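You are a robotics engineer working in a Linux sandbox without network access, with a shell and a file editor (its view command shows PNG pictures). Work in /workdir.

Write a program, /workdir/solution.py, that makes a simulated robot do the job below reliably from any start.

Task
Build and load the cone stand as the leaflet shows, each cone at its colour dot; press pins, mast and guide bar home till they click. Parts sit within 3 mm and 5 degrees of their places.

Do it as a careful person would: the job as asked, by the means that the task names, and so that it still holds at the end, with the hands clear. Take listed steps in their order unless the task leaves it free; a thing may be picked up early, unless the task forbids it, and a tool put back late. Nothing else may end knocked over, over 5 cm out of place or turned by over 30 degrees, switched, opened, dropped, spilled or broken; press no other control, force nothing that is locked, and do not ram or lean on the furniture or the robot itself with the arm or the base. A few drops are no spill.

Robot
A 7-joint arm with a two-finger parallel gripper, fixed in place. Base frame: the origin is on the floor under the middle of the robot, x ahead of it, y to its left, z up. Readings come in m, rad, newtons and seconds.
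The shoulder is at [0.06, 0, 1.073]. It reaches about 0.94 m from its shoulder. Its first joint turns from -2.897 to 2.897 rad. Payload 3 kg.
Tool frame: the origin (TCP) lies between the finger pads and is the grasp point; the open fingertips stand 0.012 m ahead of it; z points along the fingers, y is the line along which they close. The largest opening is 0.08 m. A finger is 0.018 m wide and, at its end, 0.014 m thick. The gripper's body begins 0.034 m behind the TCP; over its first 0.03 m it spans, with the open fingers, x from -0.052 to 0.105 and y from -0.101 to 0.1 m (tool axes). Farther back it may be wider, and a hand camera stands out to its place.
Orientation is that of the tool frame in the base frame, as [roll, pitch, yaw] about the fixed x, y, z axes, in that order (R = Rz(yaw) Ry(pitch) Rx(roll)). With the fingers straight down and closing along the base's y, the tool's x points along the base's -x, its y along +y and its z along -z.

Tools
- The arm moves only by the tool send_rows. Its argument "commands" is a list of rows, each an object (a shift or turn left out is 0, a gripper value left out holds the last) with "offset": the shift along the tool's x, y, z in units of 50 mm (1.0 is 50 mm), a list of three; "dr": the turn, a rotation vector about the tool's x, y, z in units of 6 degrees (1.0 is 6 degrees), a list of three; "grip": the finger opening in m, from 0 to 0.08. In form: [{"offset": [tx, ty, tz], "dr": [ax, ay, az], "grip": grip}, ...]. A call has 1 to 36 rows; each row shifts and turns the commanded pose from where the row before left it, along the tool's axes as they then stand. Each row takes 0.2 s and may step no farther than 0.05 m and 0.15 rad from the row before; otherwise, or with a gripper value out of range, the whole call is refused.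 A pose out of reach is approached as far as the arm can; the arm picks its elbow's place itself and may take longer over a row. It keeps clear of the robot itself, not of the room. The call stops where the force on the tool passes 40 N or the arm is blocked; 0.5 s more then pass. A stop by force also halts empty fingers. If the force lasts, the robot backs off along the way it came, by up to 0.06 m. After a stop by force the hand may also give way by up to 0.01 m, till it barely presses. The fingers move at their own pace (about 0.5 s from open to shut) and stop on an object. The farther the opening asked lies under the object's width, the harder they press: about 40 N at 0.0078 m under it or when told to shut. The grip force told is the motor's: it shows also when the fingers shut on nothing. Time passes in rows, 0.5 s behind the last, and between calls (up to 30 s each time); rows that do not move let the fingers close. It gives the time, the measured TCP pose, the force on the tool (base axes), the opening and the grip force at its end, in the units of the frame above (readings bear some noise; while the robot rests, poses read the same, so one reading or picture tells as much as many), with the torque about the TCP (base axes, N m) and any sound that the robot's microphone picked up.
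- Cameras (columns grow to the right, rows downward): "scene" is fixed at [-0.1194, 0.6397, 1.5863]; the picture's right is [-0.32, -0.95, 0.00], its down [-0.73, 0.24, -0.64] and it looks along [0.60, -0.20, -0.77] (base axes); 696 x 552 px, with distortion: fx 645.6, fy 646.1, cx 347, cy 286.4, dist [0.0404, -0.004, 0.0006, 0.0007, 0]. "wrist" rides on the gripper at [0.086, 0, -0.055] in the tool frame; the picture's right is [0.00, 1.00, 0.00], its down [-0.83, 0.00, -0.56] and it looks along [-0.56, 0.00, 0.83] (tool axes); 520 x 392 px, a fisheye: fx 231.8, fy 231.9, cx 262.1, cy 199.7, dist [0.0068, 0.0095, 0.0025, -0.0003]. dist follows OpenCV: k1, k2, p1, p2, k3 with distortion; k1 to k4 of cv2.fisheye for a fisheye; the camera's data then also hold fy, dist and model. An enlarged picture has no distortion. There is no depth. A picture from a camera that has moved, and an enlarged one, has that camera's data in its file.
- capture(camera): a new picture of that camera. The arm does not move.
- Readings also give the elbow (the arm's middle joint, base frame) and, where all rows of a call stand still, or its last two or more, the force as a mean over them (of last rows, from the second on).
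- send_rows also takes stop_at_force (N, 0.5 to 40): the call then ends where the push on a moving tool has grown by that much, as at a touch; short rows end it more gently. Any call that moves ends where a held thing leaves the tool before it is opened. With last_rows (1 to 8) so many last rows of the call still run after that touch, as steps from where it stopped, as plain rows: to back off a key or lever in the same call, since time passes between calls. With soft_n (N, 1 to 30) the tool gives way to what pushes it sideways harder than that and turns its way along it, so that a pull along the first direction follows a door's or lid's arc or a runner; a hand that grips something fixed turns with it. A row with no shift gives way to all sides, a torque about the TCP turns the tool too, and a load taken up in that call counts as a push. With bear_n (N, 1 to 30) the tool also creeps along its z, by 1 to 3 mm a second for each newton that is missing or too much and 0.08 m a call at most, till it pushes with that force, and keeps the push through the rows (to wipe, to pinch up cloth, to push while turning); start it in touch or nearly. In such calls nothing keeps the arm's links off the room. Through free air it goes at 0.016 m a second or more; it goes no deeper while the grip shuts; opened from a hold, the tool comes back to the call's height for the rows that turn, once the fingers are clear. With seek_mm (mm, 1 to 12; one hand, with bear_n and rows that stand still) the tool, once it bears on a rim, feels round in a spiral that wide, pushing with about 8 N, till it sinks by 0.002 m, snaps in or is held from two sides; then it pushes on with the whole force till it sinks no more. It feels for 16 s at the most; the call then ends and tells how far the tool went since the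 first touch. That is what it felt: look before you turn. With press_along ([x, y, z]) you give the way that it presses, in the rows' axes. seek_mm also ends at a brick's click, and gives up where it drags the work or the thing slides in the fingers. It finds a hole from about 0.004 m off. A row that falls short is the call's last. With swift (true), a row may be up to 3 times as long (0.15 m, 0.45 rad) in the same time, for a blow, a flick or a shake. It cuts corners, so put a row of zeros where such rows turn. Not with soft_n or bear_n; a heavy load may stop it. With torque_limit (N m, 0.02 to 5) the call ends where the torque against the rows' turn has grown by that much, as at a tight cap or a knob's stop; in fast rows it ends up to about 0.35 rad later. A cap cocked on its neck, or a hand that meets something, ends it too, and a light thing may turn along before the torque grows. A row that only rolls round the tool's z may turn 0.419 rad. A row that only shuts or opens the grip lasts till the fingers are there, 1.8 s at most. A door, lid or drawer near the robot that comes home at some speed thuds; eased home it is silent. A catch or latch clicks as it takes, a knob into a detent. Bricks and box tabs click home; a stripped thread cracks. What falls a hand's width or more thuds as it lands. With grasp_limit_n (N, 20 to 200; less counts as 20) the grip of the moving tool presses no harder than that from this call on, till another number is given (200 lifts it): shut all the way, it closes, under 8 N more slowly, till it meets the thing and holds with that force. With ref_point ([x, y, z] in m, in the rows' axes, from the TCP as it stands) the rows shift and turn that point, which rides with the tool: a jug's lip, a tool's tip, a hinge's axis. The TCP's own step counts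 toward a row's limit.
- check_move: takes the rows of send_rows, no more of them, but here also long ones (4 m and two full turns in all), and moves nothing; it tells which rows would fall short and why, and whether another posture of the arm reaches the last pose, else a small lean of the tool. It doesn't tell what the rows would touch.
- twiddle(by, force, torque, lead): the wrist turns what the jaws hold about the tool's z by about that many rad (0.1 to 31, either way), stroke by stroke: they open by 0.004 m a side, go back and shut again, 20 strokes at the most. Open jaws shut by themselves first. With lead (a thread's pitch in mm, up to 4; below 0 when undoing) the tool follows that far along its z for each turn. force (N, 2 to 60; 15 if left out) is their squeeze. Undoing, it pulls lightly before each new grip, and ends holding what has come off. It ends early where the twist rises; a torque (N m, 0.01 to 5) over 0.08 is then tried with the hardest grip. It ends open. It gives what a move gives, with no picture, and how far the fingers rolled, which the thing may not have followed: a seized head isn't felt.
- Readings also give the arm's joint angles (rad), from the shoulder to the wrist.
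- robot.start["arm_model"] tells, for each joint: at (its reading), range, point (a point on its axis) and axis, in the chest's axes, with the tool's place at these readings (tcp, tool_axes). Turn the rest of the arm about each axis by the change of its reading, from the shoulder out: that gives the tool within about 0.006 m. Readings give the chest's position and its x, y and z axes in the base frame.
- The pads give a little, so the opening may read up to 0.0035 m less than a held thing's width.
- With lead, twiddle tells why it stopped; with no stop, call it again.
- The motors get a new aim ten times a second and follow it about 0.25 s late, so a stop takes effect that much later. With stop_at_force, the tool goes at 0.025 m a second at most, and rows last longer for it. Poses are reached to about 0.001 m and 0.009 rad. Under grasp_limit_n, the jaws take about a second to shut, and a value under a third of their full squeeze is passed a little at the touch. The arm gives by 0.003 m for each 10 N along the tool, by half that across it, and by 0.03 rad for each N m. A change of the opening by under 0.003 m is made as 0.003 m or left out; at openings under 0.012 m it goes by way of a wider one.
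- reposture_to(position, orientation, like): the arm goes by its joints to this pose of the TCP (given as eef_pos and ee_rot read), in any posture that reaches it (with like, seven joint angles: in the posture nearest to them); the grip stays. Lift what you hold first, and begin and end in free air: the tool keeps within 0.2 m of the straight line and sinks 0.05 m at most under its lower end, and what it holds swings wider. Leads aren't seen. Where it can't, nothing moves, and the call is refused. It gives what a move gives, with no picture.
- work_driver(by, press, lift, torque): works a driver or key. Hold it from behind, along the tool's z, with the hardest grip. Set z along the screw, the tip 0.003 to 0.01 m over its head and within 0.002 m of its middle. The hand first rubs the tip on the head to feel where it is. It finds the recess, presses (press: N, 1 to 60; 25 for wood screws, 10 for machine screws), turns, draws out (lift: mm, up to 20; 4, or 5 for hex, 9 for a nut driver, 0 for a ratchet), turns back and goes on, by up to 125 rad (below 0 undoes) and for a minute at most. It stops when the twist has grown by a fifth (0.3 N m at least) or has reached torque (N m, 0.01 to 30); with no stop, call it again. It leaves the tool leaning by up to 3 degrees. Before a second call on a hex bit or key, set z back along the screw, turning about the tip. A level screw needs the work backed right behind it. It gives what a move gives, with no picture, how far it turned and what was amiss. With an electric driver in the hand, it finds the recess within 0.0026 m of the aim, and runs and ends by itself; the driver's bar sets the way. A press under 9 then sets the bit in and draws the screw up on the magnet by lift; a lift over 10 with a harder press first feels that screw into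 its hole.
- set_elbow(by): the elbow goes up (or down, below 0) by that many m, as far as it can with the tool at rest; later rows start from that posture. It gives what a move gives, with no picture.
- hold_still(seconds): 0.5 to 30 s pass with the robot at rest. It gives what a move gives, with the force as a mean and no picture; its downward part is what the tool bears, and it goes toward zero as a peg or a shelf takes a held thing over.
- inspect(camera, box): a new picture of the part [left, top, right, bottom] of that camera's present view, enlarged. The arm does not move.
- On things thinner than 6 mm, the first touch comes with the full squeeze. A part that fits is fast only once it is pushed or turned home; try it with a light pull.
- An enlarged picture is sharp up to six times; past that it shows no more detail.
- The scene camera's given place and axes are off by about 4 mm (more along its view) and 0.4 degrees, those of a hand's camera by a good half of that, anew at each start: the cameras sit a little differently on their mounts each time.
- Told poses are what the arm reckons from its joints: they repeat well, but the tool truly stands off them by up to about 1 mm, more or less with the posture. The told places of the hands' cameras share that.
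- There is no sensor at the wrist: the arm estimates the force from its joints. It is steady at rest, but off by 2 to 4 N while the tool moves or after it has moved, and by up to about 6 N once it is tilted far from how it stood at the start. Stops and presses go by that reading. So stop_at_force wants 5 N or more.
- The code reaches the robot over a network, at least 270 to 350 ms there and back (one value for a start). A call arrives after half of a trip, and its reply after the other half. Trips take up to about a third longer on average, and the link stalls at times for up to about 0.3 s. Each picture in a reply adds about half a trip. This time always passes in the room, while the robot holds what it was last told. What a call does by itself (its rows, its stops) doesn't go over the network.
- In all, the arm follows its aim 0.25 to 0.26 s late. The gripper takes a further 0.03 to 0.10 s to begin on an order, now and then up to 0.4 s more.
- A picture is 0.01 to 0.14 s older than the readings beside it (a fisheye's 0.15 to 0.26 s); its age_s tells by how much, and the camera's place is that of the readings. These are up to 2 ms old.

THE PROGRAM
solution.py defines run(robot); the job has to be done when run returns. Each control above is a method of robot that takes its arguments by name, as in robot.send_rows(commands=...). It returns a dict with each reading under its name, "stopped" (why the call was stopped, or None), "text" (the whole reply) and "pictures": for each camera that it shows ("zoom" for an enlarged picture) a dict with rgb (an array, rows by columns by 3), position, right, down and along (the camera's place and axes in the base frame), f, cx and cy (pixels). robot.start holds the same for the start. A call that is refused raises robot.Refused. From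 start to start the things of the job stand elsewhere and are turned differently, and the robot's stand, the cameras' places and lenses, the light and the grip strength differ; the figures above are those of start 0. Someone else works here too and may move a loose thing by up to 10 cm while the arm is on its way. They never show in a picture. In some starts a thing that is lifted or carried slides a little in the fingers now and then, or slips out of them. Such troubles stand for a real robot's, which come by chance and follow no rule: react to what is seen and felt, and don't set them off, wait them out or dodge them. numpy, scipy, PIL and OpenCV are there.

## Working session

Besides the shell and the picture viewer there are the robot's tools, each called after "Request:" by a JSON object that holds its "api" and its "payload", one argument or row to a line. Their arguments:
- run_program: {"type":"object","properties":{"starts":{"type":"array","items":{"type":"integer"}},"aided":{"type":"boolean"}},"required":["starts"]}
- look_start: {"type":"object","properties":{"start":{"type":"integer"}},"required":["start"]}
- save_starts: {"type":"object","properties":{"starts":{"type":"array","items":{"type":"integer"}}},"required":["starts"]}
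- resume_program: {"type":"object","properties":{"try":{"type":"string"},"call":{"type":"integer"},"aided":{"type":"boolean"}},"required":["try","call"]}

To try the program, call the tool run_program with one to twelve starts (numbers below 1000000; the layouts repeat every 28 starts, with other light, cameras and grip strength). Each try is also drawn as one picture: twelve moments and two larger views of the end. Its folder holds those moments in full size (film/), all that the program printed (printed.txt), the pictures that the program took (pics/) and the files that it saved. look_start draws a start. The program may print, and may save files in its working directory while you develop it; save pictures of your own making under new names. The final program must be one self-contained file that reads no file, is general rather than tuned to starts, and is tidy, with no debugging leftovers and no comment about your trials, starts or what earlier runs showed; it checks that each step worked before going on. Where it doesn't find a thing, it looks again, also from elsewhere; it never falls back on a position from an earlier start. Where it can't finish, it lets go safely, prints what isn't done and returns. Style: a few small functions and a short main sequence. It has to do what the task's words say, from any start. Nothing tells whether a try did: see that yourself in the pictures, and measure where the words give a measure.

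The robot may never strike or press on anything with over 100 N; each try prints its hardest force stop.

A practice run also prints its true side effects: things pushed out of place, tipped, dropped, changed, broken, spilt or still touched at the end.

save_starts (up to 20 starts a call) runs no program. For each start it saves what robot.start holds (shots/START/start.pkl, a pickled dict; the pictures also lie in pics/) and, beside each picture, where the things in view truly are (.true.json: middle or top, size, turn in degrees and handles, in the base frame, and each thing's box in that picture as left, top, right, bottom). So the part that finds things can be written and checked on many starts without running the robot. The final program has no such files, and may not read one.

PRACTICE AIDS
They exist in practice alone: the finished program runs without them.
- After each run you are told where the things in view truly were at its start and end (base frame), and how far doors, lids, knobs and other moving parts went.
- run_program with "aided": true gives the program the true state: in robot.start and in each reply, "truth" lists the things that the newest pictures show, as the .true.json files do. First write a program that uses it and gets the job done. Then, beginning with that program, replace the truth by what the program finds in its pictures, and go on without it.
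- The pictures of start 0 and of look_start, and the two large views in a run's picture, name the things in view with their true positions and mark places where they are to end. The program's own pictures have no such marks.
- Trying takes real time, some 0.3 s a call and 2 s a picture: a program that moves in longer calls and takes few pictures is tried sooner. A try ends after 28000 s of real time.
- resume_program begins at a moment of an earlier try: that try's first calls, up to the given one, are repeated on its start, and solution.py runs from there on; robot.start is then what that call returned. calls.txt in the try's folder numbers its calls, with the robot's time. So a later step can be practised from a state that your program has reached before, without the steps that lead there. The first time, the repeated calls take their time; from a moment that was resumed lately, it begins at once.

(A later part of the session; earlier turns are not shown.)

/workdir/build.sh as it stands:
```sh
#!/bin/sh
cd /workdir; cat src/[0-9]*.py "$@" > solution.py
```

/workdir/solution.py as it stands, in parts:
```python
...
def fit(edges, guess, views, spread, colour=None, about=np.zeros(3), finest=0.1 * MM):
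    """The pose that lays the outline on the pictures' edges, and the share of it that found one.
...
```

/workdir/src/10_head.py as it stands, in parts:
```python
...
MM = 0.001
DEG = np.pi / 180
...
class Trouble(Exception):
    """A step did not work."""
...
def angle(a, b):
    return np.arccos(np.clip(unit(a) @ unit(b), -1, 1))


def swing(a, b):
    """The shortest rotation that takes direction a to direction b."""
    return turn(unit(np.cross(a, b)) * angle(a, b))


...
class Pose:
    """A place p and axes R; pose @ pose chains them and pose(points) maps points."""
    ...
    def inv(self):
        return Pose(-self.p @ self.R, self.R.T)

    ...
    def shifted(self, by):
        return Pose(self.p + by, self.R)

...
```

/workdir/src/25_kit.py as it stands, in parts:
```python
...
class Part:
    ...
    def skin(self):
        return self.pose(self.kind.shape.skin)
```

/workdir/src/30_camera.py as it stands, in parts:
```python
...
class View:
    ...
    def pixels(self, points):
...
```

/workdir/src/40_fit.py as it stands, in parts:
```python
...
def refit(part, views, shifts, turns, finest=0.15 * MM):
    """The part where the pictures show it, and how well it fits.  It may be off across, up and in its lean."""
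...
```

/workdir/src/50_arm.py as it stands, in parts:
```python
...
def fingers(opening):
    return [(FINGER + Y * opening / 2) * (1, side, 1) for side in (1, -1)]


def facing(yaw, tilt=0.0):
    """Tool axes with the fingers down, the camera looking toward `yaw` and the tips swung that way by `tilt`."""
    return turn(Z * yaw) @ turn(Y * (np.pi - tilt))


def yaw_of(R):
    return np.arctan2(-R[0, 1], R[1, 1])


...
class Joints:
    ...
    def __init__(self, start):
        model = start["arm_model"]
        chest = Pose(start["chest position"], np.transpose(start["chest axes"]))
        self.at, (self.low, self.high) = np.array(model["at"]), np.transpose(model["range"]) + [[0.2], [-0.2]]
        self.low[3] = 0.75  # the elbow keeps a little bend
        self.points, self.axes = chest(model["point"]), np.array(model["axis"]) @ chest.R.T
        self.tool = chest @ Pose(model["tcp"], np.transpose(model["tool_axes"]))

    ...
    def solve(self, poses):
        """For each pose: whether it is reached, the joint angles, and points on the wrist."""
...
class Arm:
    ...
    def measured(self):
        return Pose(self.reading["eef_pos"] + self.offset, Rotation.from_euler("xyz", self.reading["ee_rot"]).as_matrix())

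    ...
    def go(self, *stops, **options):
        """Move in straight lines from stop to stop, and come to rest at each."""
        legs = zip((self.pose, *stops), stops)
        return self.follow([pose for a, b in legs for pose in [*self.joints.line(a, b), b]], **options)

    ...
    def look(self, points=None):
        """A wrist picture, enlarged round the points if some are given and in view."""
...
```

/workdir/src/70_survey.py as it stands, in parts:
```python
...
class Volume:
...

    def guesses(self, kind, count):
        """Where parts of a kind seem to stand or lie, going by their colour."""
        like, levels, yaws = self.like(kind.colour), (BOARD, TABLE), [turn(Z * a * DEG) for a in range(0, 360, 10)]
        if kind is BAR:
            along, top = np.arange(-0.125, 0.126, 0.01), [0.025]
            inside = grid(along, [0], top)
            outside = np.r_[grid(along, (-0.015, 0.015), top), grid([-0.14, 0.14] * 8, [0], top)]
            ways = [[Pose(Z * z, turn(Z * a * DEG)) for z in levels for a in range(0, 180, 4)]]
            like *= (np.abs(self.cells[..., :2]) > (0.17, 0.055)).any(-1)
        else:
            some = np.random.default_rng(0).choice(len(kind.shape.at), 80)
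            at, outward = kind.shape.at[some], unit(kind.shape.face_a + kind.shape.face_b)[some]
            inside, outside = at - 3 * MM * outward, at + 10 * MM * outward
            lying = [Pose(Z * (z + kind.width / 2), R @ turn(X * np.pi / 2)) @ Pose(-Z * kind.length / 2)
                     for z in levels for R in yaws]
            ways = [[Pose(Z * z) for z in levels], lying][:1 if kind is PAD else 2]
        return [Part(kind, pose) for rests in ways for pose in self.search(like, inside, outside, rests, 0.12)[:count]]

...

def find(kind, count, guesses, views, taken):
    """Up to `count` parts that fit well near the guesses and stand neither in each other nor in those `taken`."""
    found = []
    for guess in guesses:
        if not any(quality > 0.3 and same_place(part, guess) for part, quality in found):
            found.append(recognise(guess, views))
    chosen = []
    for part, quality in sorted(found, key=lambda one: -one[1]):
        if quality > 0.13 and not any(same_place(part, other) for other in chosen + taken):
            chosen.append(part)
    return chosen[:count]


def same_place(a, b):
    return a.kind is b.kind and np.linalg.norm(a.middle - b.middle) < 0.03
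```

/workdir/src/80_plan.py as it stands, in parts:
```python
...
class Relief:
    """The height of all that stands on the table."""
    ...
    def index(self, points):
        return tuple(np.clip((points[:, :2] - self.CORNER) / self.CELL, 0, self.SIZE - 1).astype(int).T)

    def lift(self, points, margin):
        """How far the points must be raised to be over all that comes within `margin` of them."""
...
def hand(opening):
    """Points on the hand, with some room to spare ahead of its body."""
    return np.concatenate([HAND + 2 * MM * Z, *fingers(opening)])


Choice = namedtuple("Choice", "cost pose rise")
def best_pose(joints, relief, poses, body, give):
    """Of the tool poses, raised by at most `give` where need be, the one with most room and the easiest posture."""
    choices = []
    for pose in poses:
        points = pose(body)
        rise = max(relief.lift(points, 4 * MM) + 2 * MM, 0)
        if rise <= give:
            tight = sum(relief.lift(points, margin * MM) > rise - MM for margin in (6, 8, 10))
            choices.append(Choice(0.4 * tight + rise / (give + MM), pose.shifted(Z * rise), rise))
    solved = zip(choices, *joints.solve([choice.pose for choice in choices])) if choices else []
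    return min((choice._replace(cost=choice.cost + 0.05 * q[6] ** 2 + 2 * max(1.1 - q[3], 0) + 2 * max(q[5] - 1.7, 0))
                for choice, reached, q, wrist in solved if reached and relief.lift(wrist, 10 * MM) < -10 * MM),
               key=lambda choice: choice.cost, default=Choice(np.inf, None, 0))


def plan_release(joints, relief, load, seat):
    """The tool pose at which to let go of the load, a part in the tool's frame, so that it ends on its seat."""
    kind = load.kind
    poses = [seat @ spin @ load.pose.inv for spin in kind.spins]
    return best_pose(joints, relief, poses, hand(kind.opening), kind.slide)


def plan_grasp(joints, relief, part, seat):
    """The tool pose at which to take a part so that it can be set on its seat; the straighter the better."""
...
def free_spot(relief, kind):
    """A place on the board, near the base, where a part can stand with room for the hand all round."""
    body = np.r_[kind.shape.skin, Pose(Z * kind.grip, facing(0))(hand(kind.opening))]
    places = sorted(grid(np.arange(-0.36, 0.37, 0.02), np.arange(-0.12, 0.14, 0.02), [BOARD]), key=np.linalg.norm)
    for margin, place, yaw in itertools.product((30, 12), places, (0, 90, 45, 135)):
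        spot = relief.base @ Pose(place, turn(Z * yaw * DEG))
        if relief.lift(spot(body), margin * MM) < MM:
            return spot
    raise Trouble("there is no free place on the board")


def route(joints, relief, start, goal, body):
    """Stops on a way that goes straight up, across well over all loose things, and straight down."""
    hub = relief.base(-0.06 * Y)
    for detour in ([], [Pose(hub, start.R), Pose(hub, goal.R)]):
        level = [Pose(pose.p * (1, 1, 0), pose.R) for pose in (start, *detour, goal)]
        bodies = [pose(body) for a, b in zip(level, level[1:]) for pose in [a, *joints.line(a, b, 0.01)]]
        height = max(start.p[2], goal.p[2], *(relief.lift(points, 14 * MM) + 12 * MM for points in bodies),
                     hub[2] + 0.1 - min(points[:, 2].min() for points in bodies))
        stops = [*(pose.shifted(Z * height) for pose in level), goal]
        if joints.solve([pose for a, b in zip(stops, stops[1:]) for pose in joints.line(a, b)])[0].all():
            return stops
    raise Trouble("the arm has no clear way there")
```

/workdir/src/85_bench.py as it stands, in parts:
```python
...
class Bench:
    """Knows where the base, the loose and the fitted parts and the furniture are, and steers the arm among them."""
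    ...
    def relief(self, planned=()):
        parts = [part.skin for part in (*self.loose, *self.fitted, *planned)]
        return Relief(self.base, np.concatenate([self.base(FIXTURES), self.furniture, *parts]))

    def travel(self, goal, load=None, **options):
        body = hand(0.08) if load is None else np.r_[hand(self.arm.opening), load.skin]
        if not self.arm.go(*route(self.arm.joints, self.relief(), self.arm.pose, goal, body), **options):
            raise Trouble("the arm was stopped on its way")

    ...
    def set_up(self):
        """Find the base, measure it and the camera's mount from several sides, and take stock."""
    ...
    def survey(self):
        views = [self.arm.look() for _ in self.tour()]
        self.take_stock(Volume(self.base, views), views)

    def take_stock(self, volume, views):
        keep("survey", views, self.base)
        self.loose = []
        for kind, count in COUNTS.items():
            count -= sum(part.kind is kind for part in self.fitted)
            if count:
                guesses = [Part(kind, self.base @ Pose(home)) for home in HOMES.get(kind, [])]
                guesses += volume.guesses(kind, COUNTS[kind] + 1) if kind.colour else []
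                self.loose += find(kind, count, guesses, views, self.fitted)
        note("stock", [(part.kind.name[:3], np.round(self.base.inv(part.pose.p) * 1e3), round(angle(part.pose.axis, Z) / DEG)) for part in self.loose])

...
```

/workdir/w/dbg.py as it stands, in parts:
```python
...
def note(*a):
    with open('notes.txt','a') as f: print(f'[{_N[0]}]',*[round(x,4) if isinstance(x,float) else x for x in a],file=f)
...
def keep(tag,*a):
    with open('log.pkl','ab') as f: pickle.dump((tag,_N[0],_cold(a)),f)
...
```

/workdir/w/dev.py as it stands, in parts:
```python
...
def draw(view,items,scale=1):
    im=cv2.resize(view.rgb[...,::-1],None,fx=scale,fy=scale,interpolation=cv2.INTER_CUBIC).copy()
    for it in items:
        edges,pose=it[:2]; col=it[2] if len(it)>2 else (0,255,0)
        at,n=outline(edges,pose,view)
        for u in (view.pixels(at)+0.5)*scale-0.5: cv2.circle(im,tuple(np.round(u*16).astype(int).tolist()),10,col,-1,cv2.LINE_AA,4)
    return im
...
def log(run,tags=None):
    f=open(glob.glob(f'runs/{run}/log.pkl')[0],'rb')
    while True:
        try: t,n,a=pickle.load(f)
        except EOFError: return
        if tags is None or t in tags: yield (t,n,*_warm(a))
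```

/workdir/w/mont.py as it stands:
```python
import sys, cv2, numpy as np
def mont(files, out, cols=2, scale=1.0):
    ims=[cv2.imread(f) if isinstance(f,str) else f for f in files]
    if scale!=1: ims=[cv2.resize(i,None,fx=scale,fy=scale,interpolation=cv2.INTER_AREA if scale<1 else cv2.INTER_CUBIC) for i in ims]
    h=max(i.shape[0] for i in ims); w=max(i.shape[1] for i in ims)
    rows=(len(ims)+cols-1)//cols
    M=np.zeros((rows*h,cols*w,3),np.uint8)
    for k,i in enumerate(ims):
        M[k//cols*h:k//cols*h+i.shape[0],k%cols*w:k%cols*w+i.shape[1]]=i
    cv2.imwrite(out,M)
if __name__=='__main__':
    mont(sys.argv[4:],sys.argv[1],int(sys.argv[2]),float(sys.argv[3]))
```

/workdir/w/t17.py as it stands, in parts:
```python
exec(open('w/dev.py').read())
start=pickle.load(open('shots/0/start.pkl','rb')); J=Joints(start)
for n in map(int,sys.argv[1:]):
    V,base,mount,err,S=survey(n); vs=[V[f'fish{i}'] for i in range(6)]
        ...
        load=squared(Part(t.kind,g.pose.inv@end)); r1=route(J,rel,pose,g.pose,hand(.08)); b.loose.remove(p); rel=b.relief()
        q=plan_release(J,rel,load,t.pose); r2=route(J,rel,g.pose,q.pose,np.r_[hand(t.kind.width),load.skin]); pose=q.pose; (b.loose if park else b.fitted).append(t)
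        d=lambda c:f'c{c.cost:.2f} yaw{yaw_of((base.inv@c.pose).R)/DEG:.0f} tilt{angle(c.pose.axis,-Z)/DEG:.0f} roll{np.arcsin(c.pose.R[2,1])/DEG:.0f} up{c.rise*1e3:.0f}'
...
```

```bash
cd /workdir; python3 - <<'EOF'
s=open('src/80_plan.py').read()
s=s.replace('''        if relief.lift(spot(body), margin * MM) < MM:
''','''        over_board = (np.abs(relief.base.inv(spot(kind.shape.at))[:, :2]) < (0.39, 0.16)).all()
        if over_board and relief.lift(spot(body), margin * MM) < MM:
''')
open('src/80_plan.py','w').write(s)
s=open('src/70_survey.py').read()
s=s.replace('''def find(kind, count, guesses, views, taken):
    """Up to `count` parts that fit well near the guesses and stand neither in each other nor in those `taken`."""
''','''def find(guesses, views, ground, taken):
    """The parts that fit well near the guesses, best first.  They neither float nor stand in each other."""
''').replace('''        if quality > 0.13 and not any(same_place(part, other) for other in chosen + taken):
            chosen.append(part)
    return chosen[:count]''','''        rests = ground.lift(part.skin, 2 * MM) > -6 * MM
        if quality > 0.13 and rests and not any(same_place(part, other) for other in chosen + taken):
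            chosen.append(part)
    return chosen''')
s=s.replace("def guesses(self, kind, count):","def guesses(self, kind, count):").replace('''            like *= (np.abs(self.cells[..., :2]) > (0.17, 0.055)).any(-1)
''','''            like, count = like * (np.abs(self.cells[..., :2]) > (0.17, 0.055)).any(-1), 1
''')
open('src/70_survey.py','w').write(s)
s=open('src/85_bench.py').read()
s=s.replace("        self.loose = []\n","        self.loose, ground = [], Relief(self.base, self.base(FIXTURES))\n").replace("find(kind, count, guesses, views, self.fitted)","find(guesses, views, ground, self.fitted)[:count]")
open('src/85_bench.py','w').write(s)
s=open('w/t17.py').read()
s=s.replace("r2=route(J,rel,g.pose,q.pose,np.r_[hand(t.kind.width),load.skin]);","r2=route(J,rel,g.pose,q.pose,np.r_[hand(t.kind.width),load.skin]);").replace("for n in map","""_route=route
def route(J,rel,a,b,body):
    try: return _route(J,rel,a,b,body)
    except Trouble:
        print('NO ROUTE',[(np.round(rel.base.inv(x.p)*1e3),round(yaw_of((rel.base.inv@x).R)/DEG),round(angle(x.axis,-Z)/DEG)) for x in (a,b)])
        for x in (a,b): print([J.solve([x.shifted(Z*h)])[0][0] for h in np.arange(0,.3,.03)],J.solve([x])[1])
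        return [a,b]
for n in map""")
open('w/t17.py','w').write(s)
EOF
python3 w/t17.py 29 30 31 33 > w/o1.txt & python3 w/t17.py 36 40 > w/o2.txt; wait; cat w/o1.txt w/o2.txt
```

```text
29 18 ['purple', 'yellow', 'teal', 'red']
   direct inf
   spot [220. -80. -22.] -2.972840721760251e-15 0.5242960453033447
   guide  [-19. 158. -26.] c3.05 yaw5 tilt11 roll11 up5 | c0.08 yaw-0 tilt0 roll0 up0 3 3 200 0.5
   red co [-354.  160.  -24.] c5.61 yaw120 tilt49 roll-0 up0 | c0.24 yaw150 tilt50 roll0 up0 3 3 213 0.9
NO ROUTE [(array([167., 128., 167.]), 168, 0), (array([ -0.,  58., 182.]), 180, 0)]
[np.True_, np.True_, np.True_, np.True_, np.False_, np.False_, np.False_, np.False_, np.False_, np.False_] [[ 0.6306  0.9388  0.0008  0.9667  0.0039  1.2342 -1.5235]]
[np.True_, np.True_, np.True_, np.True_, np.True_, np.True_, np.True_, np.True_, np.True_, np.True_] [[ 0.8528  0.5932 -0.0001  1.5236 -0.      1.0248 -1.5034]]
   guide  [220. -80. -22.] c0.19 yaw-0 tilt0 roll0 up0 | c0.11 yaw180 tilt0 roll0 up0 3 3 227 0.7
30 18 ['purple', 'yellow', 'teal', 'red']
NO ROUTE [(array([39., -0., 39.]), 90, 0), (array([  82., -169.,   -1.]), 104, 12)]
[np.True_, np.True_, np.True_, np.True_, np.True_, np.True_, np.True_, np.True_, np.True_, np.True_] [[ 0.8939  0.4415 -0.0001  2.2224 -0.      0.4776  0.1087]]
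[np.True_, np.True_, np.True_, np.False_, np.False_, np.False_, np.False_, np.False_, np.True_, np.True_] [[ 1.3392  0.3632 -0.5387  2.8223 -0.4402 -0.1948  0.2425]]
NO ROUTE [(array([  82., -169.,   -1.]), 104, 12), (array([117.,  -0.,  39.]), 60, 10)]
[np.True_, np.True_, np.True_, np.False_, np.False_, np.False_, np.False_, np.False_, np.True_, np.True_] [[ 1.3392  0.3632 -0.5387  2.8223 -0.4402 -0.1948  0.2425]]
[np.True_, np.True_, np.True_, np.True_, np.True_, np.True_, np.True_, np.True_, np.True_, np.True_] [[0.7092 0.4777 0.026  2.113  0.1029 0.7094 0.3884]]
   direct 3.3861389204391137
   spot [220. -80. -22.] 1.3282354280036253e-15 0.5930726528167725
   guide  [-30. 135. -23.] c0.18 yaw-180 tilt1 roll-1 up0 | c0.09 yaw-0 tilt0 roll-0 up0 3 3 193 0.2
   guide  [220. -80. -22.] c0.19 yaw0 tilt0 roll0 up0 | c0.10 yaw180 tilt0 roll0 up0 3 3 227 0.2
31 18 ['purple', 'yellow', 'teal', 'red']
   direct inf
   spot [220. -80. -22.] 4.3619089966283005e-15 0.3942553997039795
   guide  [-30. 135. -24.] c0.19 yaw-180 tilt1 roll-1 up0 | c0.08 yaw-0 tilt0 roll-0 up0 3 3 191 0.2
   guide  [220. -80. -22.] c0.19 yaw0 tilt0 roll0 up0 | c0.11 yaw180 tilt0 roll-0 up0 3 3 227 0.2
33 18 ['purple', 'yellow', 'teal', 'red']
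  NONE holder [166.2495 168.0483 -22.6747]
   direct inf
   spot [220. -80. -22.] -5.5315442824644535e-15 0.4123244285583496
   guide  [-29. 134. -24.] c1.22 yaw-180 tilt1 roll1 up0 | c0.09 yaw-0 tilt0 roll-0 up0 3 3 191 0.2
   guide  [220. -80. -22.] c0.19 yaw-0 tilt0 roll0 up0 | c0.10 yaw180 tilt0 roll0 up0 3 3 227 0.2
36 18 ['purple', 'yellow', 'teal', 'red']
   holder [ 412. -111.  -13.] c6.47 yaw-17 tilt49 roll-0 up3 | c0.31 yaw173 tilt50 roll-0 up0 3 3 154 0.3
   direct 2.7658552476211833
   spot [220. -80. -22.] 5.7123676224884615e-15 0.9463255405426025
   guide  [-29. 134. -23.] c0.19 yaw-180 tilt1 roll1 up0 | c0.10 yaw0 tilt0 roll-0 up0 3 3 191 0.3
   red co [-385.   78.  -24.] c0.53 yaw135 tilt10 roll0 up0 | c0.05 yaw135 tilt10 roll0 up0 3 3 213 0.8
   guide  [220. -80. -22.] c0.19 yaw0 tilt0 roll0 up0 | c0.09 yaw-180 tilt0 roll0 up0 3 3 227 0.2
40 18 ['purple', 'yellow', 'teal', 'red']
   direct inf
   spot [220. -80. -22.] -5.0553838540102705e-15 0.8585789203643799
   guide  [ -9. 154. -25.] c1.42 yaw-167 tilt9 roll-1 up0 | c0.06 yaw-0 tilt10 roll-0 up0 3 3 191 0.5
   red co [-281.  119.  -24.] c0.84 yaw120 tilt10 roll-0 up0 | c0.03 yaw45 tilt10 roll0 up0 3 3 213 0.7
   guide  [220. -80. -22.] c0.19 yaw-0 tilt0 roll-0 up0 | c0.11 yaw180 tilt0 roll0 up0 3 3 227 0.3
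```

```bash
cd /workdir; python3 - <<'EOF'
import pickle,numpy as np
s=pickle.load(open('shots/0/start.pkl','rb')); print(np.round(s['arm_model']['range'],3).tolist())
s=open('src/50_arm.py').read()
s=s.replace("+ [[0.2], [-0.2]]","+ [[0.1], [-0.1]]")
open('src/50_arm.py','w').write(s)
s=open('src/80_plan.py').read()
a=s.index("    solved = zip("); b=s.index("def plan_release")
s=s[:a]+'''    if choices:
        reached, q, wrists = joints.solve([choice.pose.shifted(Z * up) for up in (0, 0.1) for choice in choices])
        cramp = np.maximum(0.35 - np.minimum(q - joints.low, joints.high - q), 0).sum(1)
        effort = np.where(reached, 2 * cramp + 0.05 * q[:, 6] ** 2, np.inf).reshape(2, -1).max(0)
        choices = [choice._replace(cost=choice.cost + more) for choice, more, wrist in zip(choices, effort, wrists)
                   if more < np.inf and relief.lift(wrist, 10 * MM) < -10 * MM]
    return min(choices, key=lambda choice: choice.cost, default=Choice(np.inf, None, 0))


'''+s[b:]
s=s.replace("for detour in ([], [Pose(hub, start.R), Pose(hub, goal.R)]):","for floor, detour in itertools.product((0.1, 0), ([], [Pose(hub, start.R), Pose(hub, goal.R)])):").replace("hub[2] + 0.1 -","hub[2] + floor -")
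open('src/80_plan.py','w').write(s)
EOF
cat > src/90_job.py <<'EOF'
# ---------------------------------------------------------------- the job

TOUCH = 8  # newtons


def holds(arm, kind):
    return arm.opening > kind.width * 0.6 and arm.reading["gripper_force"] > 1.5


def squared(load):
    """A part in the tool's frame as the closing fingers leave it: midway between them and square to them."""
    grip = load.pose(Z * load.kind.grip) * (1, 0, 1)
    R = swing(load.pose.axis, load.pose.axis * (1, 0, 1)) @ load.pose.R
    if not load.kind.round:
        face = max([*R.T[:2], *-R.T[:2]], key=lambda side: side[1])
        R = swing(face, Y) @ R
    return Part(load.kind, Pose(grip, R) @ Pose(-Z * load.kind.grip))


def choose(bench, targets):
    """The handiest loose part for one of the targets: the target, the part and the tool pose to take it at."""
    relief, firsts = bench.relief(), {target.kind: target for target in targets[::-1]}
    plans = [(plan_grasp(bench.arm.joints, relief, part, firsts[part.kind].pose), part)
             for part in bench.loose if part.kind in firsts]
    grasp, part = min(plans, key=lambda plan: plan[0].cost, default=(None, None))
    if part is None or grasp.pose is None:
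        raise Trouble("none is in sight and within reach")
    note("CHOOSE", part.kind.name, bench.base.inv(part.pose.p) * 1e3, f"cost {grasp.cost:.2f} rise {grasp.rise * 1e3:.0f}",
         round(yaw_of((bench.base.inv @ grasp.pose).R) / DEG), round(angle(grasp.pose.axis, -Z) / DEG))
    return firsts[part.kind], part, grasp.pose


def pick(bench, part, grasp):
    """Look again at the part from close by and take it; returns it in the tool's frame."""
    arm, kind = bench.arm, part.kind
    above = part.skin[:, 2].max() + 20 * MM - grasp(np.r_[tuple(fingers(kind.opening))])[:, 2].min()
    bench.travel(grasp.shifted(Z * above), grip=kind.opening)
    view = arm.look(part.skin)
    seen, quality = refit(part, [view], (3, 1.5), (2, 2))
    note("pick", f"q {quality:.2f}", bench.base.inv.R @ (seen.middle - part.middle) * 1e3, angle(seen.pose.axis, part.pose.axis) / DEG)
    keep("pick", [view], part, seen)
    if quality < 0.13:
        raise Trouble("it is no longer where it was")
    goal = grasp.shifted(seen.middle - part.middle) if kind.round else seen.pose @ part.pose.inv @ grasp
    arm.go(Pose((*goal.p[:2], arm.pose.p[2]), goal.R))
    if not arm.go(goal, stop_at_force=TOUCH):
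        raise Trouble("the fingers met something")
    arm.grip(kind.squeeze)
    tool = arm.measured
    note("grip", arm.opening, arm.reading["gripper_force"])
    if not holds(arm, kind):
        raise Trouble("the fingers shut on nothing")
    bench.loose.remove(part)
    end = min(seen.ends, key=lambda pose: np.linalg.norm(pose(Z * kind.grip) - tool.p) + 0.01 * pose.axis @ tool.axis)
    return squared(Part(kind, tool.inv @ end))


def in_hand(arm, load):
    """The load as a picture shows it in the fingers."""
    kind, view = load.kind, arm.look(arm.pose(load.skin))
    sway = 6 if kind.length < 0.15 else 2
    pose, quality = fit(kind.shape, arm.pose @ load.pose, [view], arm.pose, (3, 0.7, 3), (sway / 2, sway, 0 if kind.round else 1))
    new = Part(kind, arm.pose.inv @ pose)
    note("hand", f"q {quality:.2f}", (new.pose(Z * kind.grip) - load.pose(Z * kind.grip)) * 1e3, (new.pose.p - load.pose.p) * 1e3,
         Rotation.from_matrix(new.pose.R @ load.pose.R.T).as_rotvec() / DEG, arm.opening, arm.reading["gripper_force"])
    keep("hand", [view], Part(kind, arm.pose @ load.pose), Part(kind, pose))
    if quality < 0.1 or not holds(arm, kind):
        raise Trouble("it has slipped from the fingers")
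    return new


def aligned(tool, load, target):
    """The tool pose, turned as little as can be, that brings the load to the target."""
    now = tool @ load.pose
    R = swing(now.axis, Z) @ now.R
    if not load.kind.round:
        R = max((target.pose.R @ spin.R for spin in load.kind.spins), key=lambda other: np.trace(other.T @ R))
    return Pose(target.pose.p, R) @ load.pose.inv


def lower(bench, load, target, entry):
    """Bring the load to the target, the last `entry` of the way down by a light touch."""
    arm, kind = bench.arm, load.kind
    release = plan_release(arm.joints, bench.relief(), load, target.pose)
    if release.pose is None:
        raise Trouble("there is no room to set it down")
    bench.travel(release.pose.shifted(Z * (entry + 15 * MM - release.rise)), load)
    for attempt in range(3):
        for _ in range(3):
            load = in_hand(arm, load)
            seated = aligned(arm.pose, load, target)
            miss = np.linalg.norm((arm.pose(load.pose.p) - target.pose.p)[:2])
            arm.go(seated.shifted(Z * (entry + 5 * MM)))
            if miss < 1 * MM:
                break
        arm.clicked = False
        arm.go(seated.shifted(Z * (release.rise or -2 * MM)), stop_at_force=TOUCH)
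        height = arm.measured.p[2] - seated.p[2]
        note("down", f"{height * 1e3:.1f} of {release.rise * 1e3:.1f}", arm.reading["ft_force"], arm.clicked, round(yaw_of((bench.base.inv @ seated).R) / DEG))
        if height < release.rise + 5 * MM:
            return load
        arm.go(seated.shifted(Z * (entry + 8 * MM)))
    raise Trouble("it does not go in")


def press(arm):
    """Push down harder and harder till it clicks."""
    start = arm.pose
    for depth in np.arange(5, 22, 4) * MM:
        if not arm.clicked:
            arm.go(start.shifted(-Z * depth))
            note("press", depth * 1e3, (arm.measured.p - start.p) * 1e3, arm.reading["ft_force"], arm.clicked)
    arm.go(Pose((*start.p[:2], arm.measured.p[2]), start.R))
    if not arm.clicked:
        raise Trouble("it does not click")


def check(bench, target):
    """Let go, draw back and see that the part sits in its place."""
    arm, kind = bench.arm, target.kind
    arm.grip(kind.opening)
    arm.go(arm.pose.shifted(Z * 0.06))
    view = arm.look(target.skin)
    seen, quality = refit(target, [view], (2, 2), (2, 2))
    note("check", f"q {quality:.2f}", bench.base.inv.R @ (seen.middle - target.middle) * 1e3, angle(seen.pose.axis, Z) / DEG)
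    keep("check", [view], target, seen)
    if quality < 0.1:
        raise Trouble("it does not sit right")
    return seen


def install(bench, targets):
    """Fit one of the targets and strike it from the list."""
    target, part, grasp = choose(bench, targets)
    lower(bench, pick(bench, part, grasp), target, target.kind.entry - target.kind.seat)
    if target.kind.clicks:
        press(bench.arm)
    check(bench, target)
    bench.fitted.append(target)
    targets.remove(target)


def set_aside(bench, kind, planned):
    spot = Part(kind, free_spot(bench.relief(planned), kind))
    _, part, grasp = choose(bench, [spot])
    lower(bench, pick(bench, part, grasp), spot, 0)
    bench.loose.append(check(bench, spot))


def persist(bench, action, *arguments):
    for _ in range(3):
        try:
            return action(bench, *arguments)
        except Trouble as trouble:
            print(trouble, len(bench.fitted))
            note("TROUBLE", trouble)
            bench.arm.grip(0.08)
            bench.survey()
    raise Trouble("gave up")


def run(robot):
    bench = Bench(robot)
    try:
        bench.set_up()
        steps = bench.steps()
        for number, targets in enumerate(steps):
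            if number == 3:
                persist(bench, set_aside, BAR, steps[3] + steps[4])
            while targets:
                persist(bench, install, targets)
        bench.travel(bench.base @ Pose((0, -0.15, 0.28), facing(90 * DEG)))
        print("done")
    except Trouble as trouble:
        print("not done:", trouble)


EOF
python3 w/t17.py 29 30 ; ./build.sh w/dbg.py
```

```text
[[-2.862, 2.862], [-1.728, 1.728], [-2.862, 2.862], [0.105, 3.037], [-2.862, 2.862], [-0.576, 3.124], [-3.648, 2.077]]
29 18 ['purple', 'yellow', 'teal', 'red']
   direct inf
   spot [220. -80. -22.] -2.972840721760251e-15 0.3534064292907715
   guide  [-19. 158. -26.] c3.05 yaw5 tilt11 roll11 up5 | c0.08 yaw-0 tilt0 roll0 up0 3 3 200 0.2
   red co [-354.  160.  -24.] c5.80 yaw120 tilt49 roll-0 up0 | c0.24 yaw150 tilt50 roll0 up0 3 3 213 0.5
   mast [166. 129. -31.] c0.56 yaw78 tilt10 roll0 up0 | c0.00 yaw90 tilt10 roll-0 up0 3 3 298 0.2
   guide  [220. -80. -22.] c0.19 yaw-0 tilt0 roll0 up0 | c0.11 yaw180 tilt0 roll0 up0 3 3 227 0.2
30 18 ['purple', 'yellow', 'teal', 'red']
   holder [  83. -159.  -27.] c0.88 yaw104 tilt12 roll-8 up0 | c0.10 yaw60 tilt10 roll-0 up3 3 3 132 0.3
   direct 3.399956036298806
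   spot [220. -80. -22.] 1.3282354280036253e-15 0.4038581848144531
   guide  [-30. 135. -23.] c0.18 yaw-180 tilt1 roll-1 up0 | c0.09 yaw-0 tilt0 roll-0 up0 3 3 193 0.2
   guide  [220. -80. -22.] c0.19 yaw0 tilt0 roll0 up0 | c0.10 yaw180 tilt0 roll0 up0 3 3 227 0.2
```

Request:
{"api": "run_program", "payload": {
  "starts": [28],
  "aided": true
}}

```text
start 28: the program ran to its end; ended at 308 s after 164 calls; force stops 0; side effects: none; picture: runs/010_start28/film.png
truly, at the start (base frame, m): felt pad middle [0.739, 0.414, 0.76], turned -45.0 degrees; cone holder middle [0.623, 0.316, 0.769], turned -141.0 degrees; overlock cone middle [0.234, 0.712, 0.804], turned -45.0 degrees; felt pad middle [0.804, 0.349, 0.76], turned -45.0 degrees; cone holder middle [0.537, 0.318, 0.769], turned 0.0 degrees; overlock cone middle [0.365, 0.667, 0.804], turned -132.0 degrees; felt pad middle [0.675, 0.35, 0.76], turned -45.0 degrees; cone holder middle [0.634, 0.25, 0.769], turned -162.0 degrees; overlock cone middle [0.236, 0.584, 0.804], turned 112.0 degrees; felt pad middle [0.74, 0.285, 0.76], turned -45.0 degrees; cone holder middle [0.46, 0.341, 0.769], turned -146.0 degrees; overlock cone middle [0.3, 0.774, 0.804], turned -45.0 degrees; spool pin middle [0.315, 0.513, 0.791], turned -45.0 degrees; spool pin middle [0.35, 0.477, 0.791], turned -45.0 degrees; spool pin middle [0.385, 0.442, 0.791], turned -45.0 degrees; spool pin middle [0.421, 0.407, 0.791], turned -45.0 degrees
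truly, at the end (base frame, m): felt pad middle [0.739, 0.414, 0.76], turned -45.0 degrees; cone holder middle [0.623, 0.316, 0.769], turned -141.0 degrees; overlock cone middle [0.234, 0.712, 0.804], turned -45.0 degrees; felt pad middle [0.804, 0.349, 0.76], turned -45.0 degrees; cone holder middle [0.537, 0.318, 0.769], turned 0.0 degrees; overlock cone middle [0.365, 0.667, 0.804], turned -132.0 degrees; felt pad middle [0.675, 0.35, 0.76], turned -45.0 degrees; cone holder middle [0.634, 0.25, 0.769], turned -162.0 degrees; overlock cone middle [0.236, 0.584, 0.804], turned 112.0 degrees; felt pad middle [0.74, 0.285, 0.76], turned -45.0 degrees; cone holder middle [0.46, 0.341, 0.769], turned -146.0 degrees; overlock cone middle [0.3, 0.774, 0.804], turned -45.0 degrees; spool pin middle [0.454, 0.517, 0.798], turned -60.0 degrees; spool pin middle [0.509, 0.461, 0.798], turned -60.0 degrees; spool pin middle [0.609, 0.441, 0.769], turned -63.0 degrees; spool pin middle [0.399, 0.572, 0.798], turned -30.0 degrees
the arm was stopped on its way 2
it does not go in 3
none is in sight and within reach 3
none is in sight and within reach 3
not done: gave up
```

```bash
cd /workdir; cut -c1-260 runs/010_start28/notes.txt
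```

```text
[18] base [480.6 487.1 771.2] 6 0.2658
[18] stock [('pin', array([  16., -102.,  -22.]), 1), ('pin', array([ -84., -102.,  -23.]), 0), ('pin', array([-135., -101.,  -23.]), 0), ('pin', array([ -34., -101.,  -30.]), 1), ('fel', array([328.,  39., -16.]), 0), ('fel', array([235., 129., -17.]), 1), ('
[18] CHOOSE pin [  15.8 -101.9  -22.3] cost 0.00 rise 0 90 1
[20] pick q 0.60 [-0.8 -0.4  0.9] 0.2214
[23] grip 0.008 28.3
[25] hand q 0.74 [ 0.5 -0.1 -0.1] [-0.5 -0.1 -0.1] [-0.  -0.8 -0. ] 0.008 28.5
[27] hand q 0.65 [-0.1  0.  -0.1] [-1.5  0.  -0.1] [ 0.  -1.1  0. ] 0.008 28.8
[29] hand q 0.65 [ 0.1 -0.  -0.1] [-0.5 -0.  -0.1] [ 0.  -0.5  0. ] 0.008 29.2
[31] down 16.7 of 0.0 [-0.7, 0.9, 1.9] False 105
[33] hand q 0.74 [0. 0. 0.] [2.9 0.1 0.1] [-0.1  2.2 -0. ] 0.008 29.5
[35] hand q 0.65 [ 0.  -0.  -0.1] [-1.8 -0.1 -0.1] [ 0.1 -1.4  0. ] 0.008 28.3
[37] hand q 0.63 [ 0.3  0.  -0.3] [-0.6  0.  -0.3] [ 0.  -0.7  0. ] 0.008 28.5
[39] down 3.1 of 0.0 [0.1, 1.3, -3.1] False 105
[40] press 5.0 [0.2 0.3 0. ] [-1.6, -1.7, 6.1] False
[41] press 9.0 [ 0.2  1.2 -1.1] [-0.8, -2.9, 9.7] False
[42]   HEARD snap
[42] press 13.0 [ 0.4  1.2 -2.4] [-1.4, -4.1, 16.4] True
[46] check q 0.71 [-0.4  2.3  2.4] 2.5819
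[46] CHOOSE pin [-134.7 -101.2  -22.8] cost 0.00 rise 0 120 0
[48] pick q 0.58 [-0.4  0.5  1. ] 0.4655
[51] grip 0.008 28.8
[53] hand q 0.64 [ 1.  -0.1 -0.1] [-0.4 -0.1 -0.1] [-0.  -1.1  0. ] 0.008 28.9
[55] down 4.6 of 0.0 [2.0, 1.5, 0.2] False 105
[56] press 5.0 [0.3 0.4 0. ] [0.2, -1.0, 8.9] False
[57]   HEARD snap
[57] press 9.0 [ 0.4  0.6 -4. ] [-0.2, 0.0, 10.3] True
[61] check q 0.66 [-0.4  1.4  1.7] 0.2994
[61] CHOOSE pin [ -84.2 -101.7  -22.5] cost 0.00 rise 0 105 0
[63] pick q 0.56 [-0.2 -0.6  0.9] 1.1655
[66] grip 0.0076 28.7
[67]   STOPPED stopped in row 4: the held thing left the tool; the commanded pose is now the measured one
[67] TROUBLE the arm was stopped on its way
[80] stock [('pin', array([ -84., -101.,  -23.]), 0), ('pin', array([ -33., -101.,  -31.]), 1), ('fel', array([328.,  39., -17.]), 1), ('fel', array([236., 130., -17.]), 1), ('fel', array([328., 129., -17.]), 1), ('fel', array([236.,  39., -16.]), 1), ('hol', 
[80] CHOOSE pin [ -84.1 -101.5  -22.5] cost 0.00 rise 0 105 0
[82] pick q 0.55 [-0.4 -0.7  0.8] 1.1334
[85] grip 0.0076 29.1
[87] hand q 0.70 [ 0.7 -0.1 -0.2] [-1.5 -0.1 -0.2] [-0.1 -1.7 -0. ] 0.0076 29.0
[89] hand q 0.70 [ 0. -0.  0.] [ 0.1 -0.   0. ] [0.  0.1 0. ] 0.0076 28.5
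[91] down 15.5 of 0.0 [-1.0, 0.9, 1.0] False 90
[93] hand q 0.73 [ 0.   0.  -0.2] [ 1.4  0.  -0.2] [-0.  1.  0.] 0.0076 29.8
[95] hand q 0.72 [-0.1 -0.   0.1] [-0.  -0.   0.1] [0.  0.1 0. ] 0.0076 28.9
[97] down 2.8 of 0.0 [0.4, 0.3, -3.3] False 90
[98] press 5.0 [0.2 0.1 0. ] [-1.4, -1.4, 4.1] False
[99]   HEARD snap
[99] press 9.0 [ 0.6  0.6 -1.3] [-2.7, -1.8, 9.5] True
[103] check q 0.71 [-0.2  2.2  2.5] 2.6674
[103] CHOOSE pin [ -33.5 -100.7  -30.5] cost 0.00 rise 0 105 1
[105] pick q 0.43 [-0.7  1.6  1.8] 1.479
[108] grip 0.0076 29.1
[110] hand q 0.47 [ 5.  -0.1  2.7] [-4.  -0.1  2.1] [ 0.1 -6.9 -0. ] 0.0076 29.2
[112] hand q 0.47 [ 0.6 -0.  -0.1] [ 0.1  0.  -0.2] [-0.1 -0.4 -0. ] 0.0076 29.0
[114] down 7.3 of 0.0 [-0.5, -0.3, 1.8] False 91
[116] hand q 0.49 [ 0.4  0.1 -0.3] [ 1.6 -0.1 -0.1] [ 0.1  0.9 -0. ] 0.0076 28.6
[118] hand q 0.48 [0.2 0.1 0.1] [-0.  -0.1  0. ] [ 0.1 -0.2  0. ] 0.0076 28.8
[120] down 6.7 of 0.0 [-0.9, 0.7, 2.2] False 90
[122] hand q 0.48 [ 0.3  0.  -0.5] [ 1.6  0.  -0.4] [ 0.  1. -0.] 0.0076 29.3
[124] down 7.1 of 0.0 [-0.4, 0.4, 3.4] False 91
[125] TROUBLE it does not go in
[138] stock [('fel', array([328.,  39., -17.]), 1), ('fel', array([236., 130., -17.]), 1), ('fel', array([236.,  39., -16.]), 1), ('fel', array([328., 129., -17.]), 1), ('hol', array([  89., -120.,  -23.]), 0), ('hol', array([278., -61., -23.]), 0), ('hol', ar
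[138] TROUBLE none is in sight and within reach
[151] stock [('fel', array([328.,  39., -17.]), 1), ('fel', array([236., 130., -17.]), 1), ('fel', array([236.,  39., -17.]), 1), ('fel', array([328., 129., -17.]), 1), ('hol', array([  89., -120.,  -23.]), 0), ('hol', array([160., -81., -23.]), 0), ('hol', ar
[151] TROUBLE none is in sight and within reach
[164] stock [('fel', array([328.,  39., -16.]), 1), ('fel', array([235., 130., -16.]), 1), ('fel', array([236.,  39., -16.]), 1), ('fel', array([328., 129., -17.]), 1), ('hol', array([  90., -120.,  -23.]), 0), ('hol', array([161., -81., -23.]), 0), ('hol', ar
```

View /workdir/runs/010_start28/film.png

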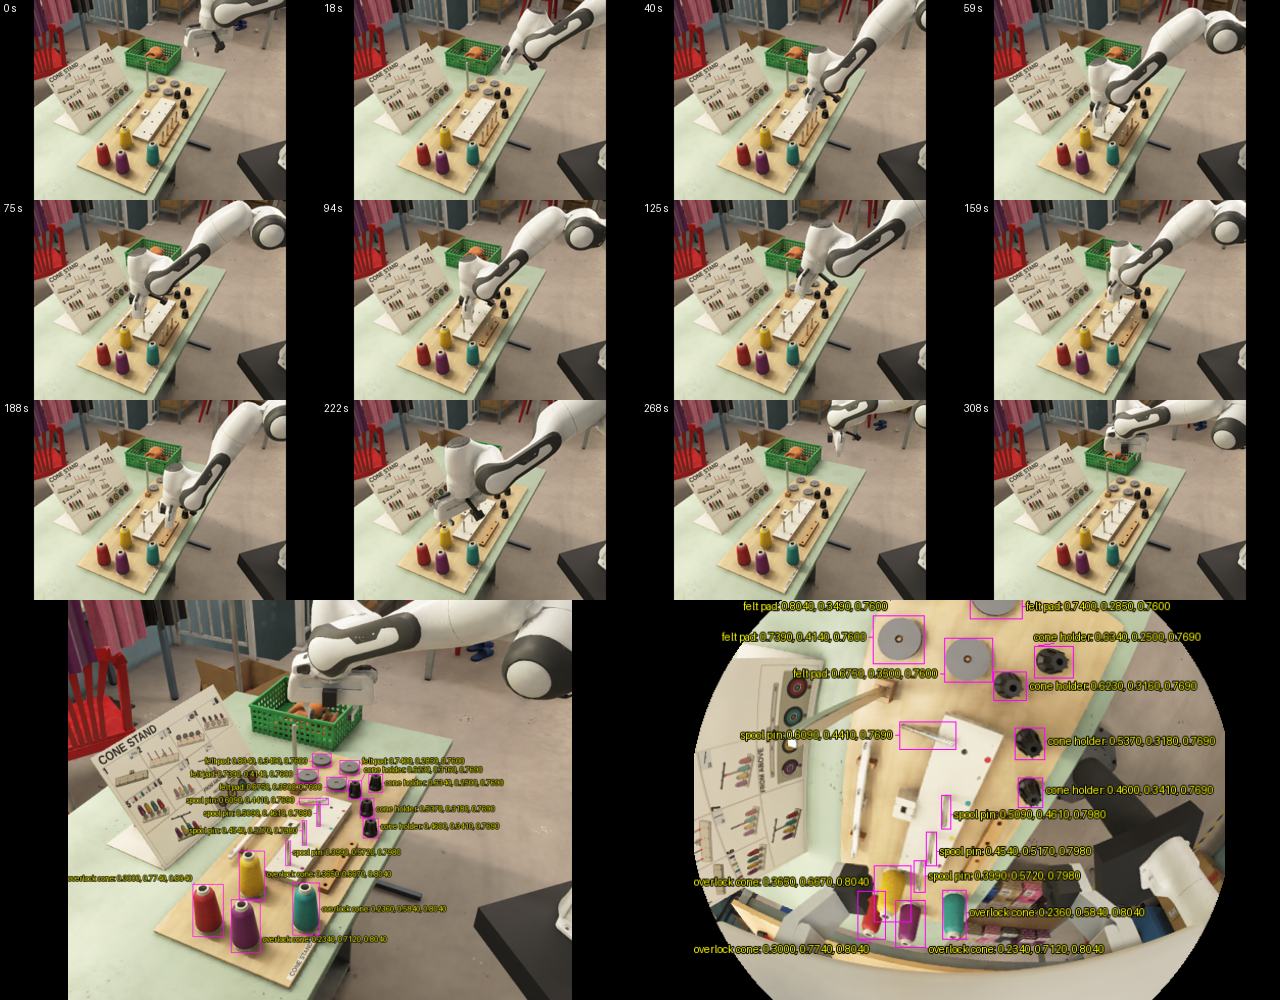

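```bash
cd /workdir; cat > w/show.py <<'EOF'
# show.py RUN tags calls... : overlays (red = guess, green = fit)
exec(open('w/dev.py').read())
run,tags=sys.argv[1],sys.argv[2].split(','); calls=list(map(int,sys.argv[3:])); ims=[]
for t,n,vs,a,b in log(run,tags):
    if not calls or n in calls:
        im=draw(vs[0],[(a.kind.shape,a.pose,(0,0,255)),(b.kind.shape,b.pose)]); cv2.putText(im,f'{t} {n}',(5,20),0,0.7,(255,255,0),2); ims.append(im)
mont(ims,'w/a.png',3 if len(ims)<=6 else 4,1 if len(ims)<=6 else 0.8)
EOF
python3 w/show.py 010_start28 pick,hand,check 20 25 29 46 53 110
```

```text
(no output)
```

View /workdir/w/a.png

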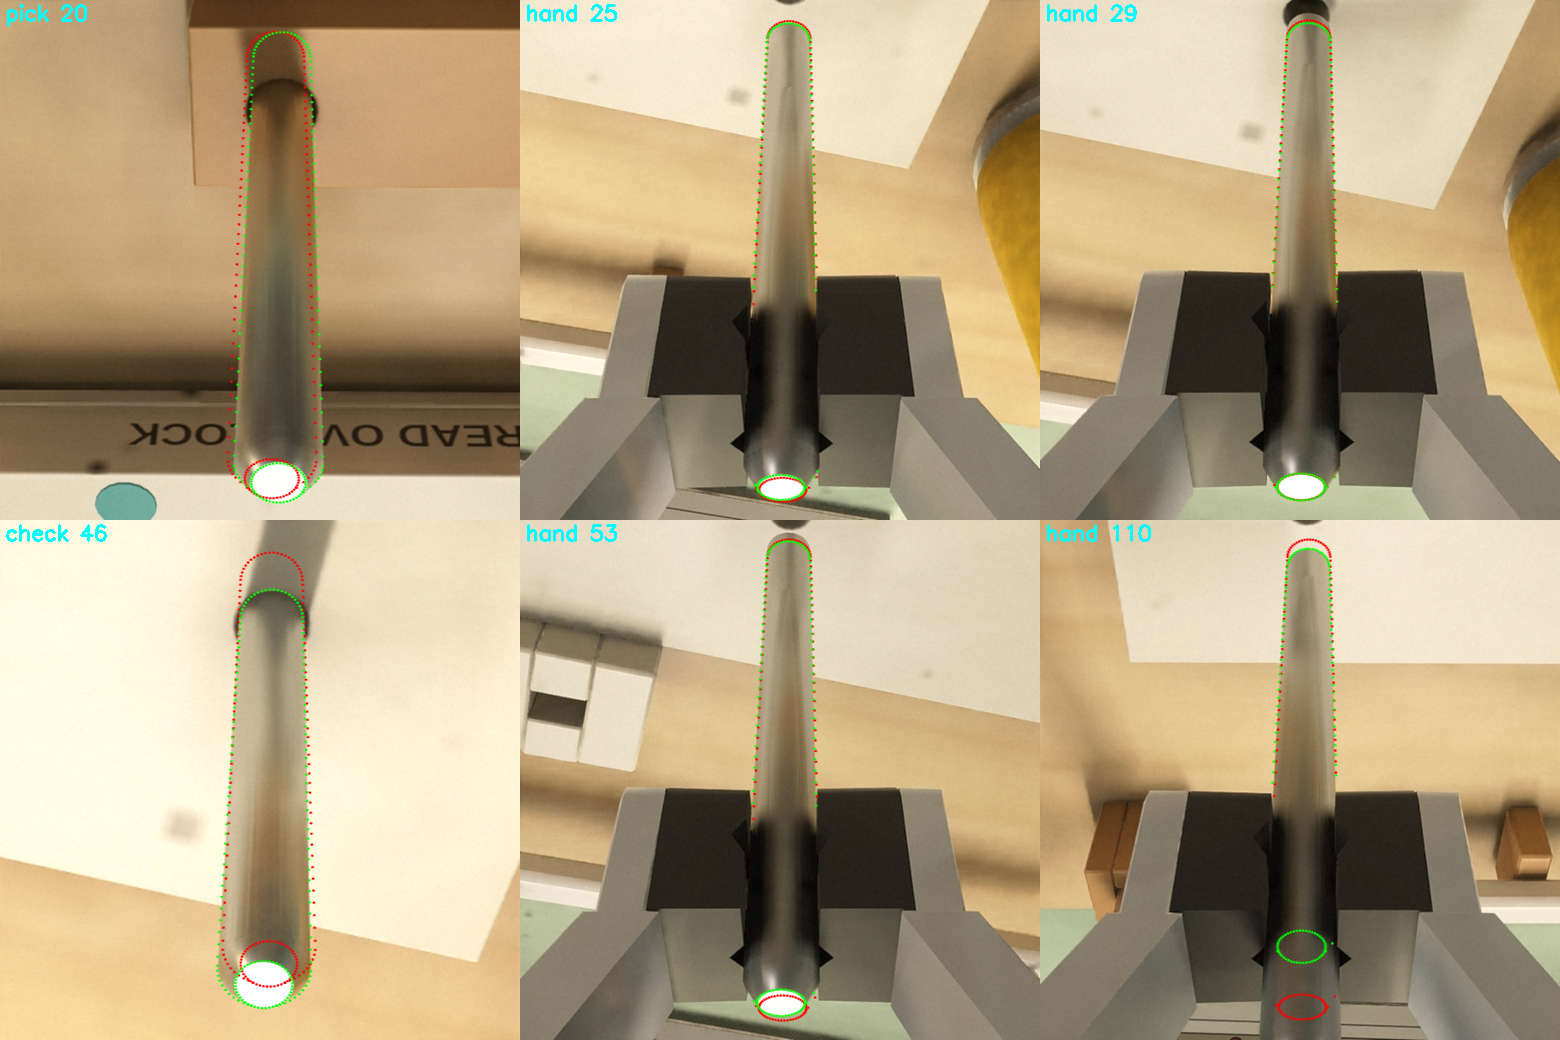

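```bash
cd /workdir; cat > w/t18.py <<'EOF'
exec(open('w/dev.py').read())
ims=[]
for t,n,vs,a,b in log('010_start28',['hand','check']):
    if n in (25,29,33,53,87,46,61,93):
        v=vs[0]; c=v.pixels(b.pose(Z*(0.003 if t=='hand' else 0.082))).astype(int); x0,y0=np.clip(c-50,0,420)
        ims.append(cv2.resize(v.rgb[y0:y0+100,x0:x0+100,::-1],None,fx=4,fy=4,interpolation=cv2.INTER_CUBIC))
mont(ims,'w/a.png',4,1)
EOF
python3 w/t18.py
```

```text
(no output)
```

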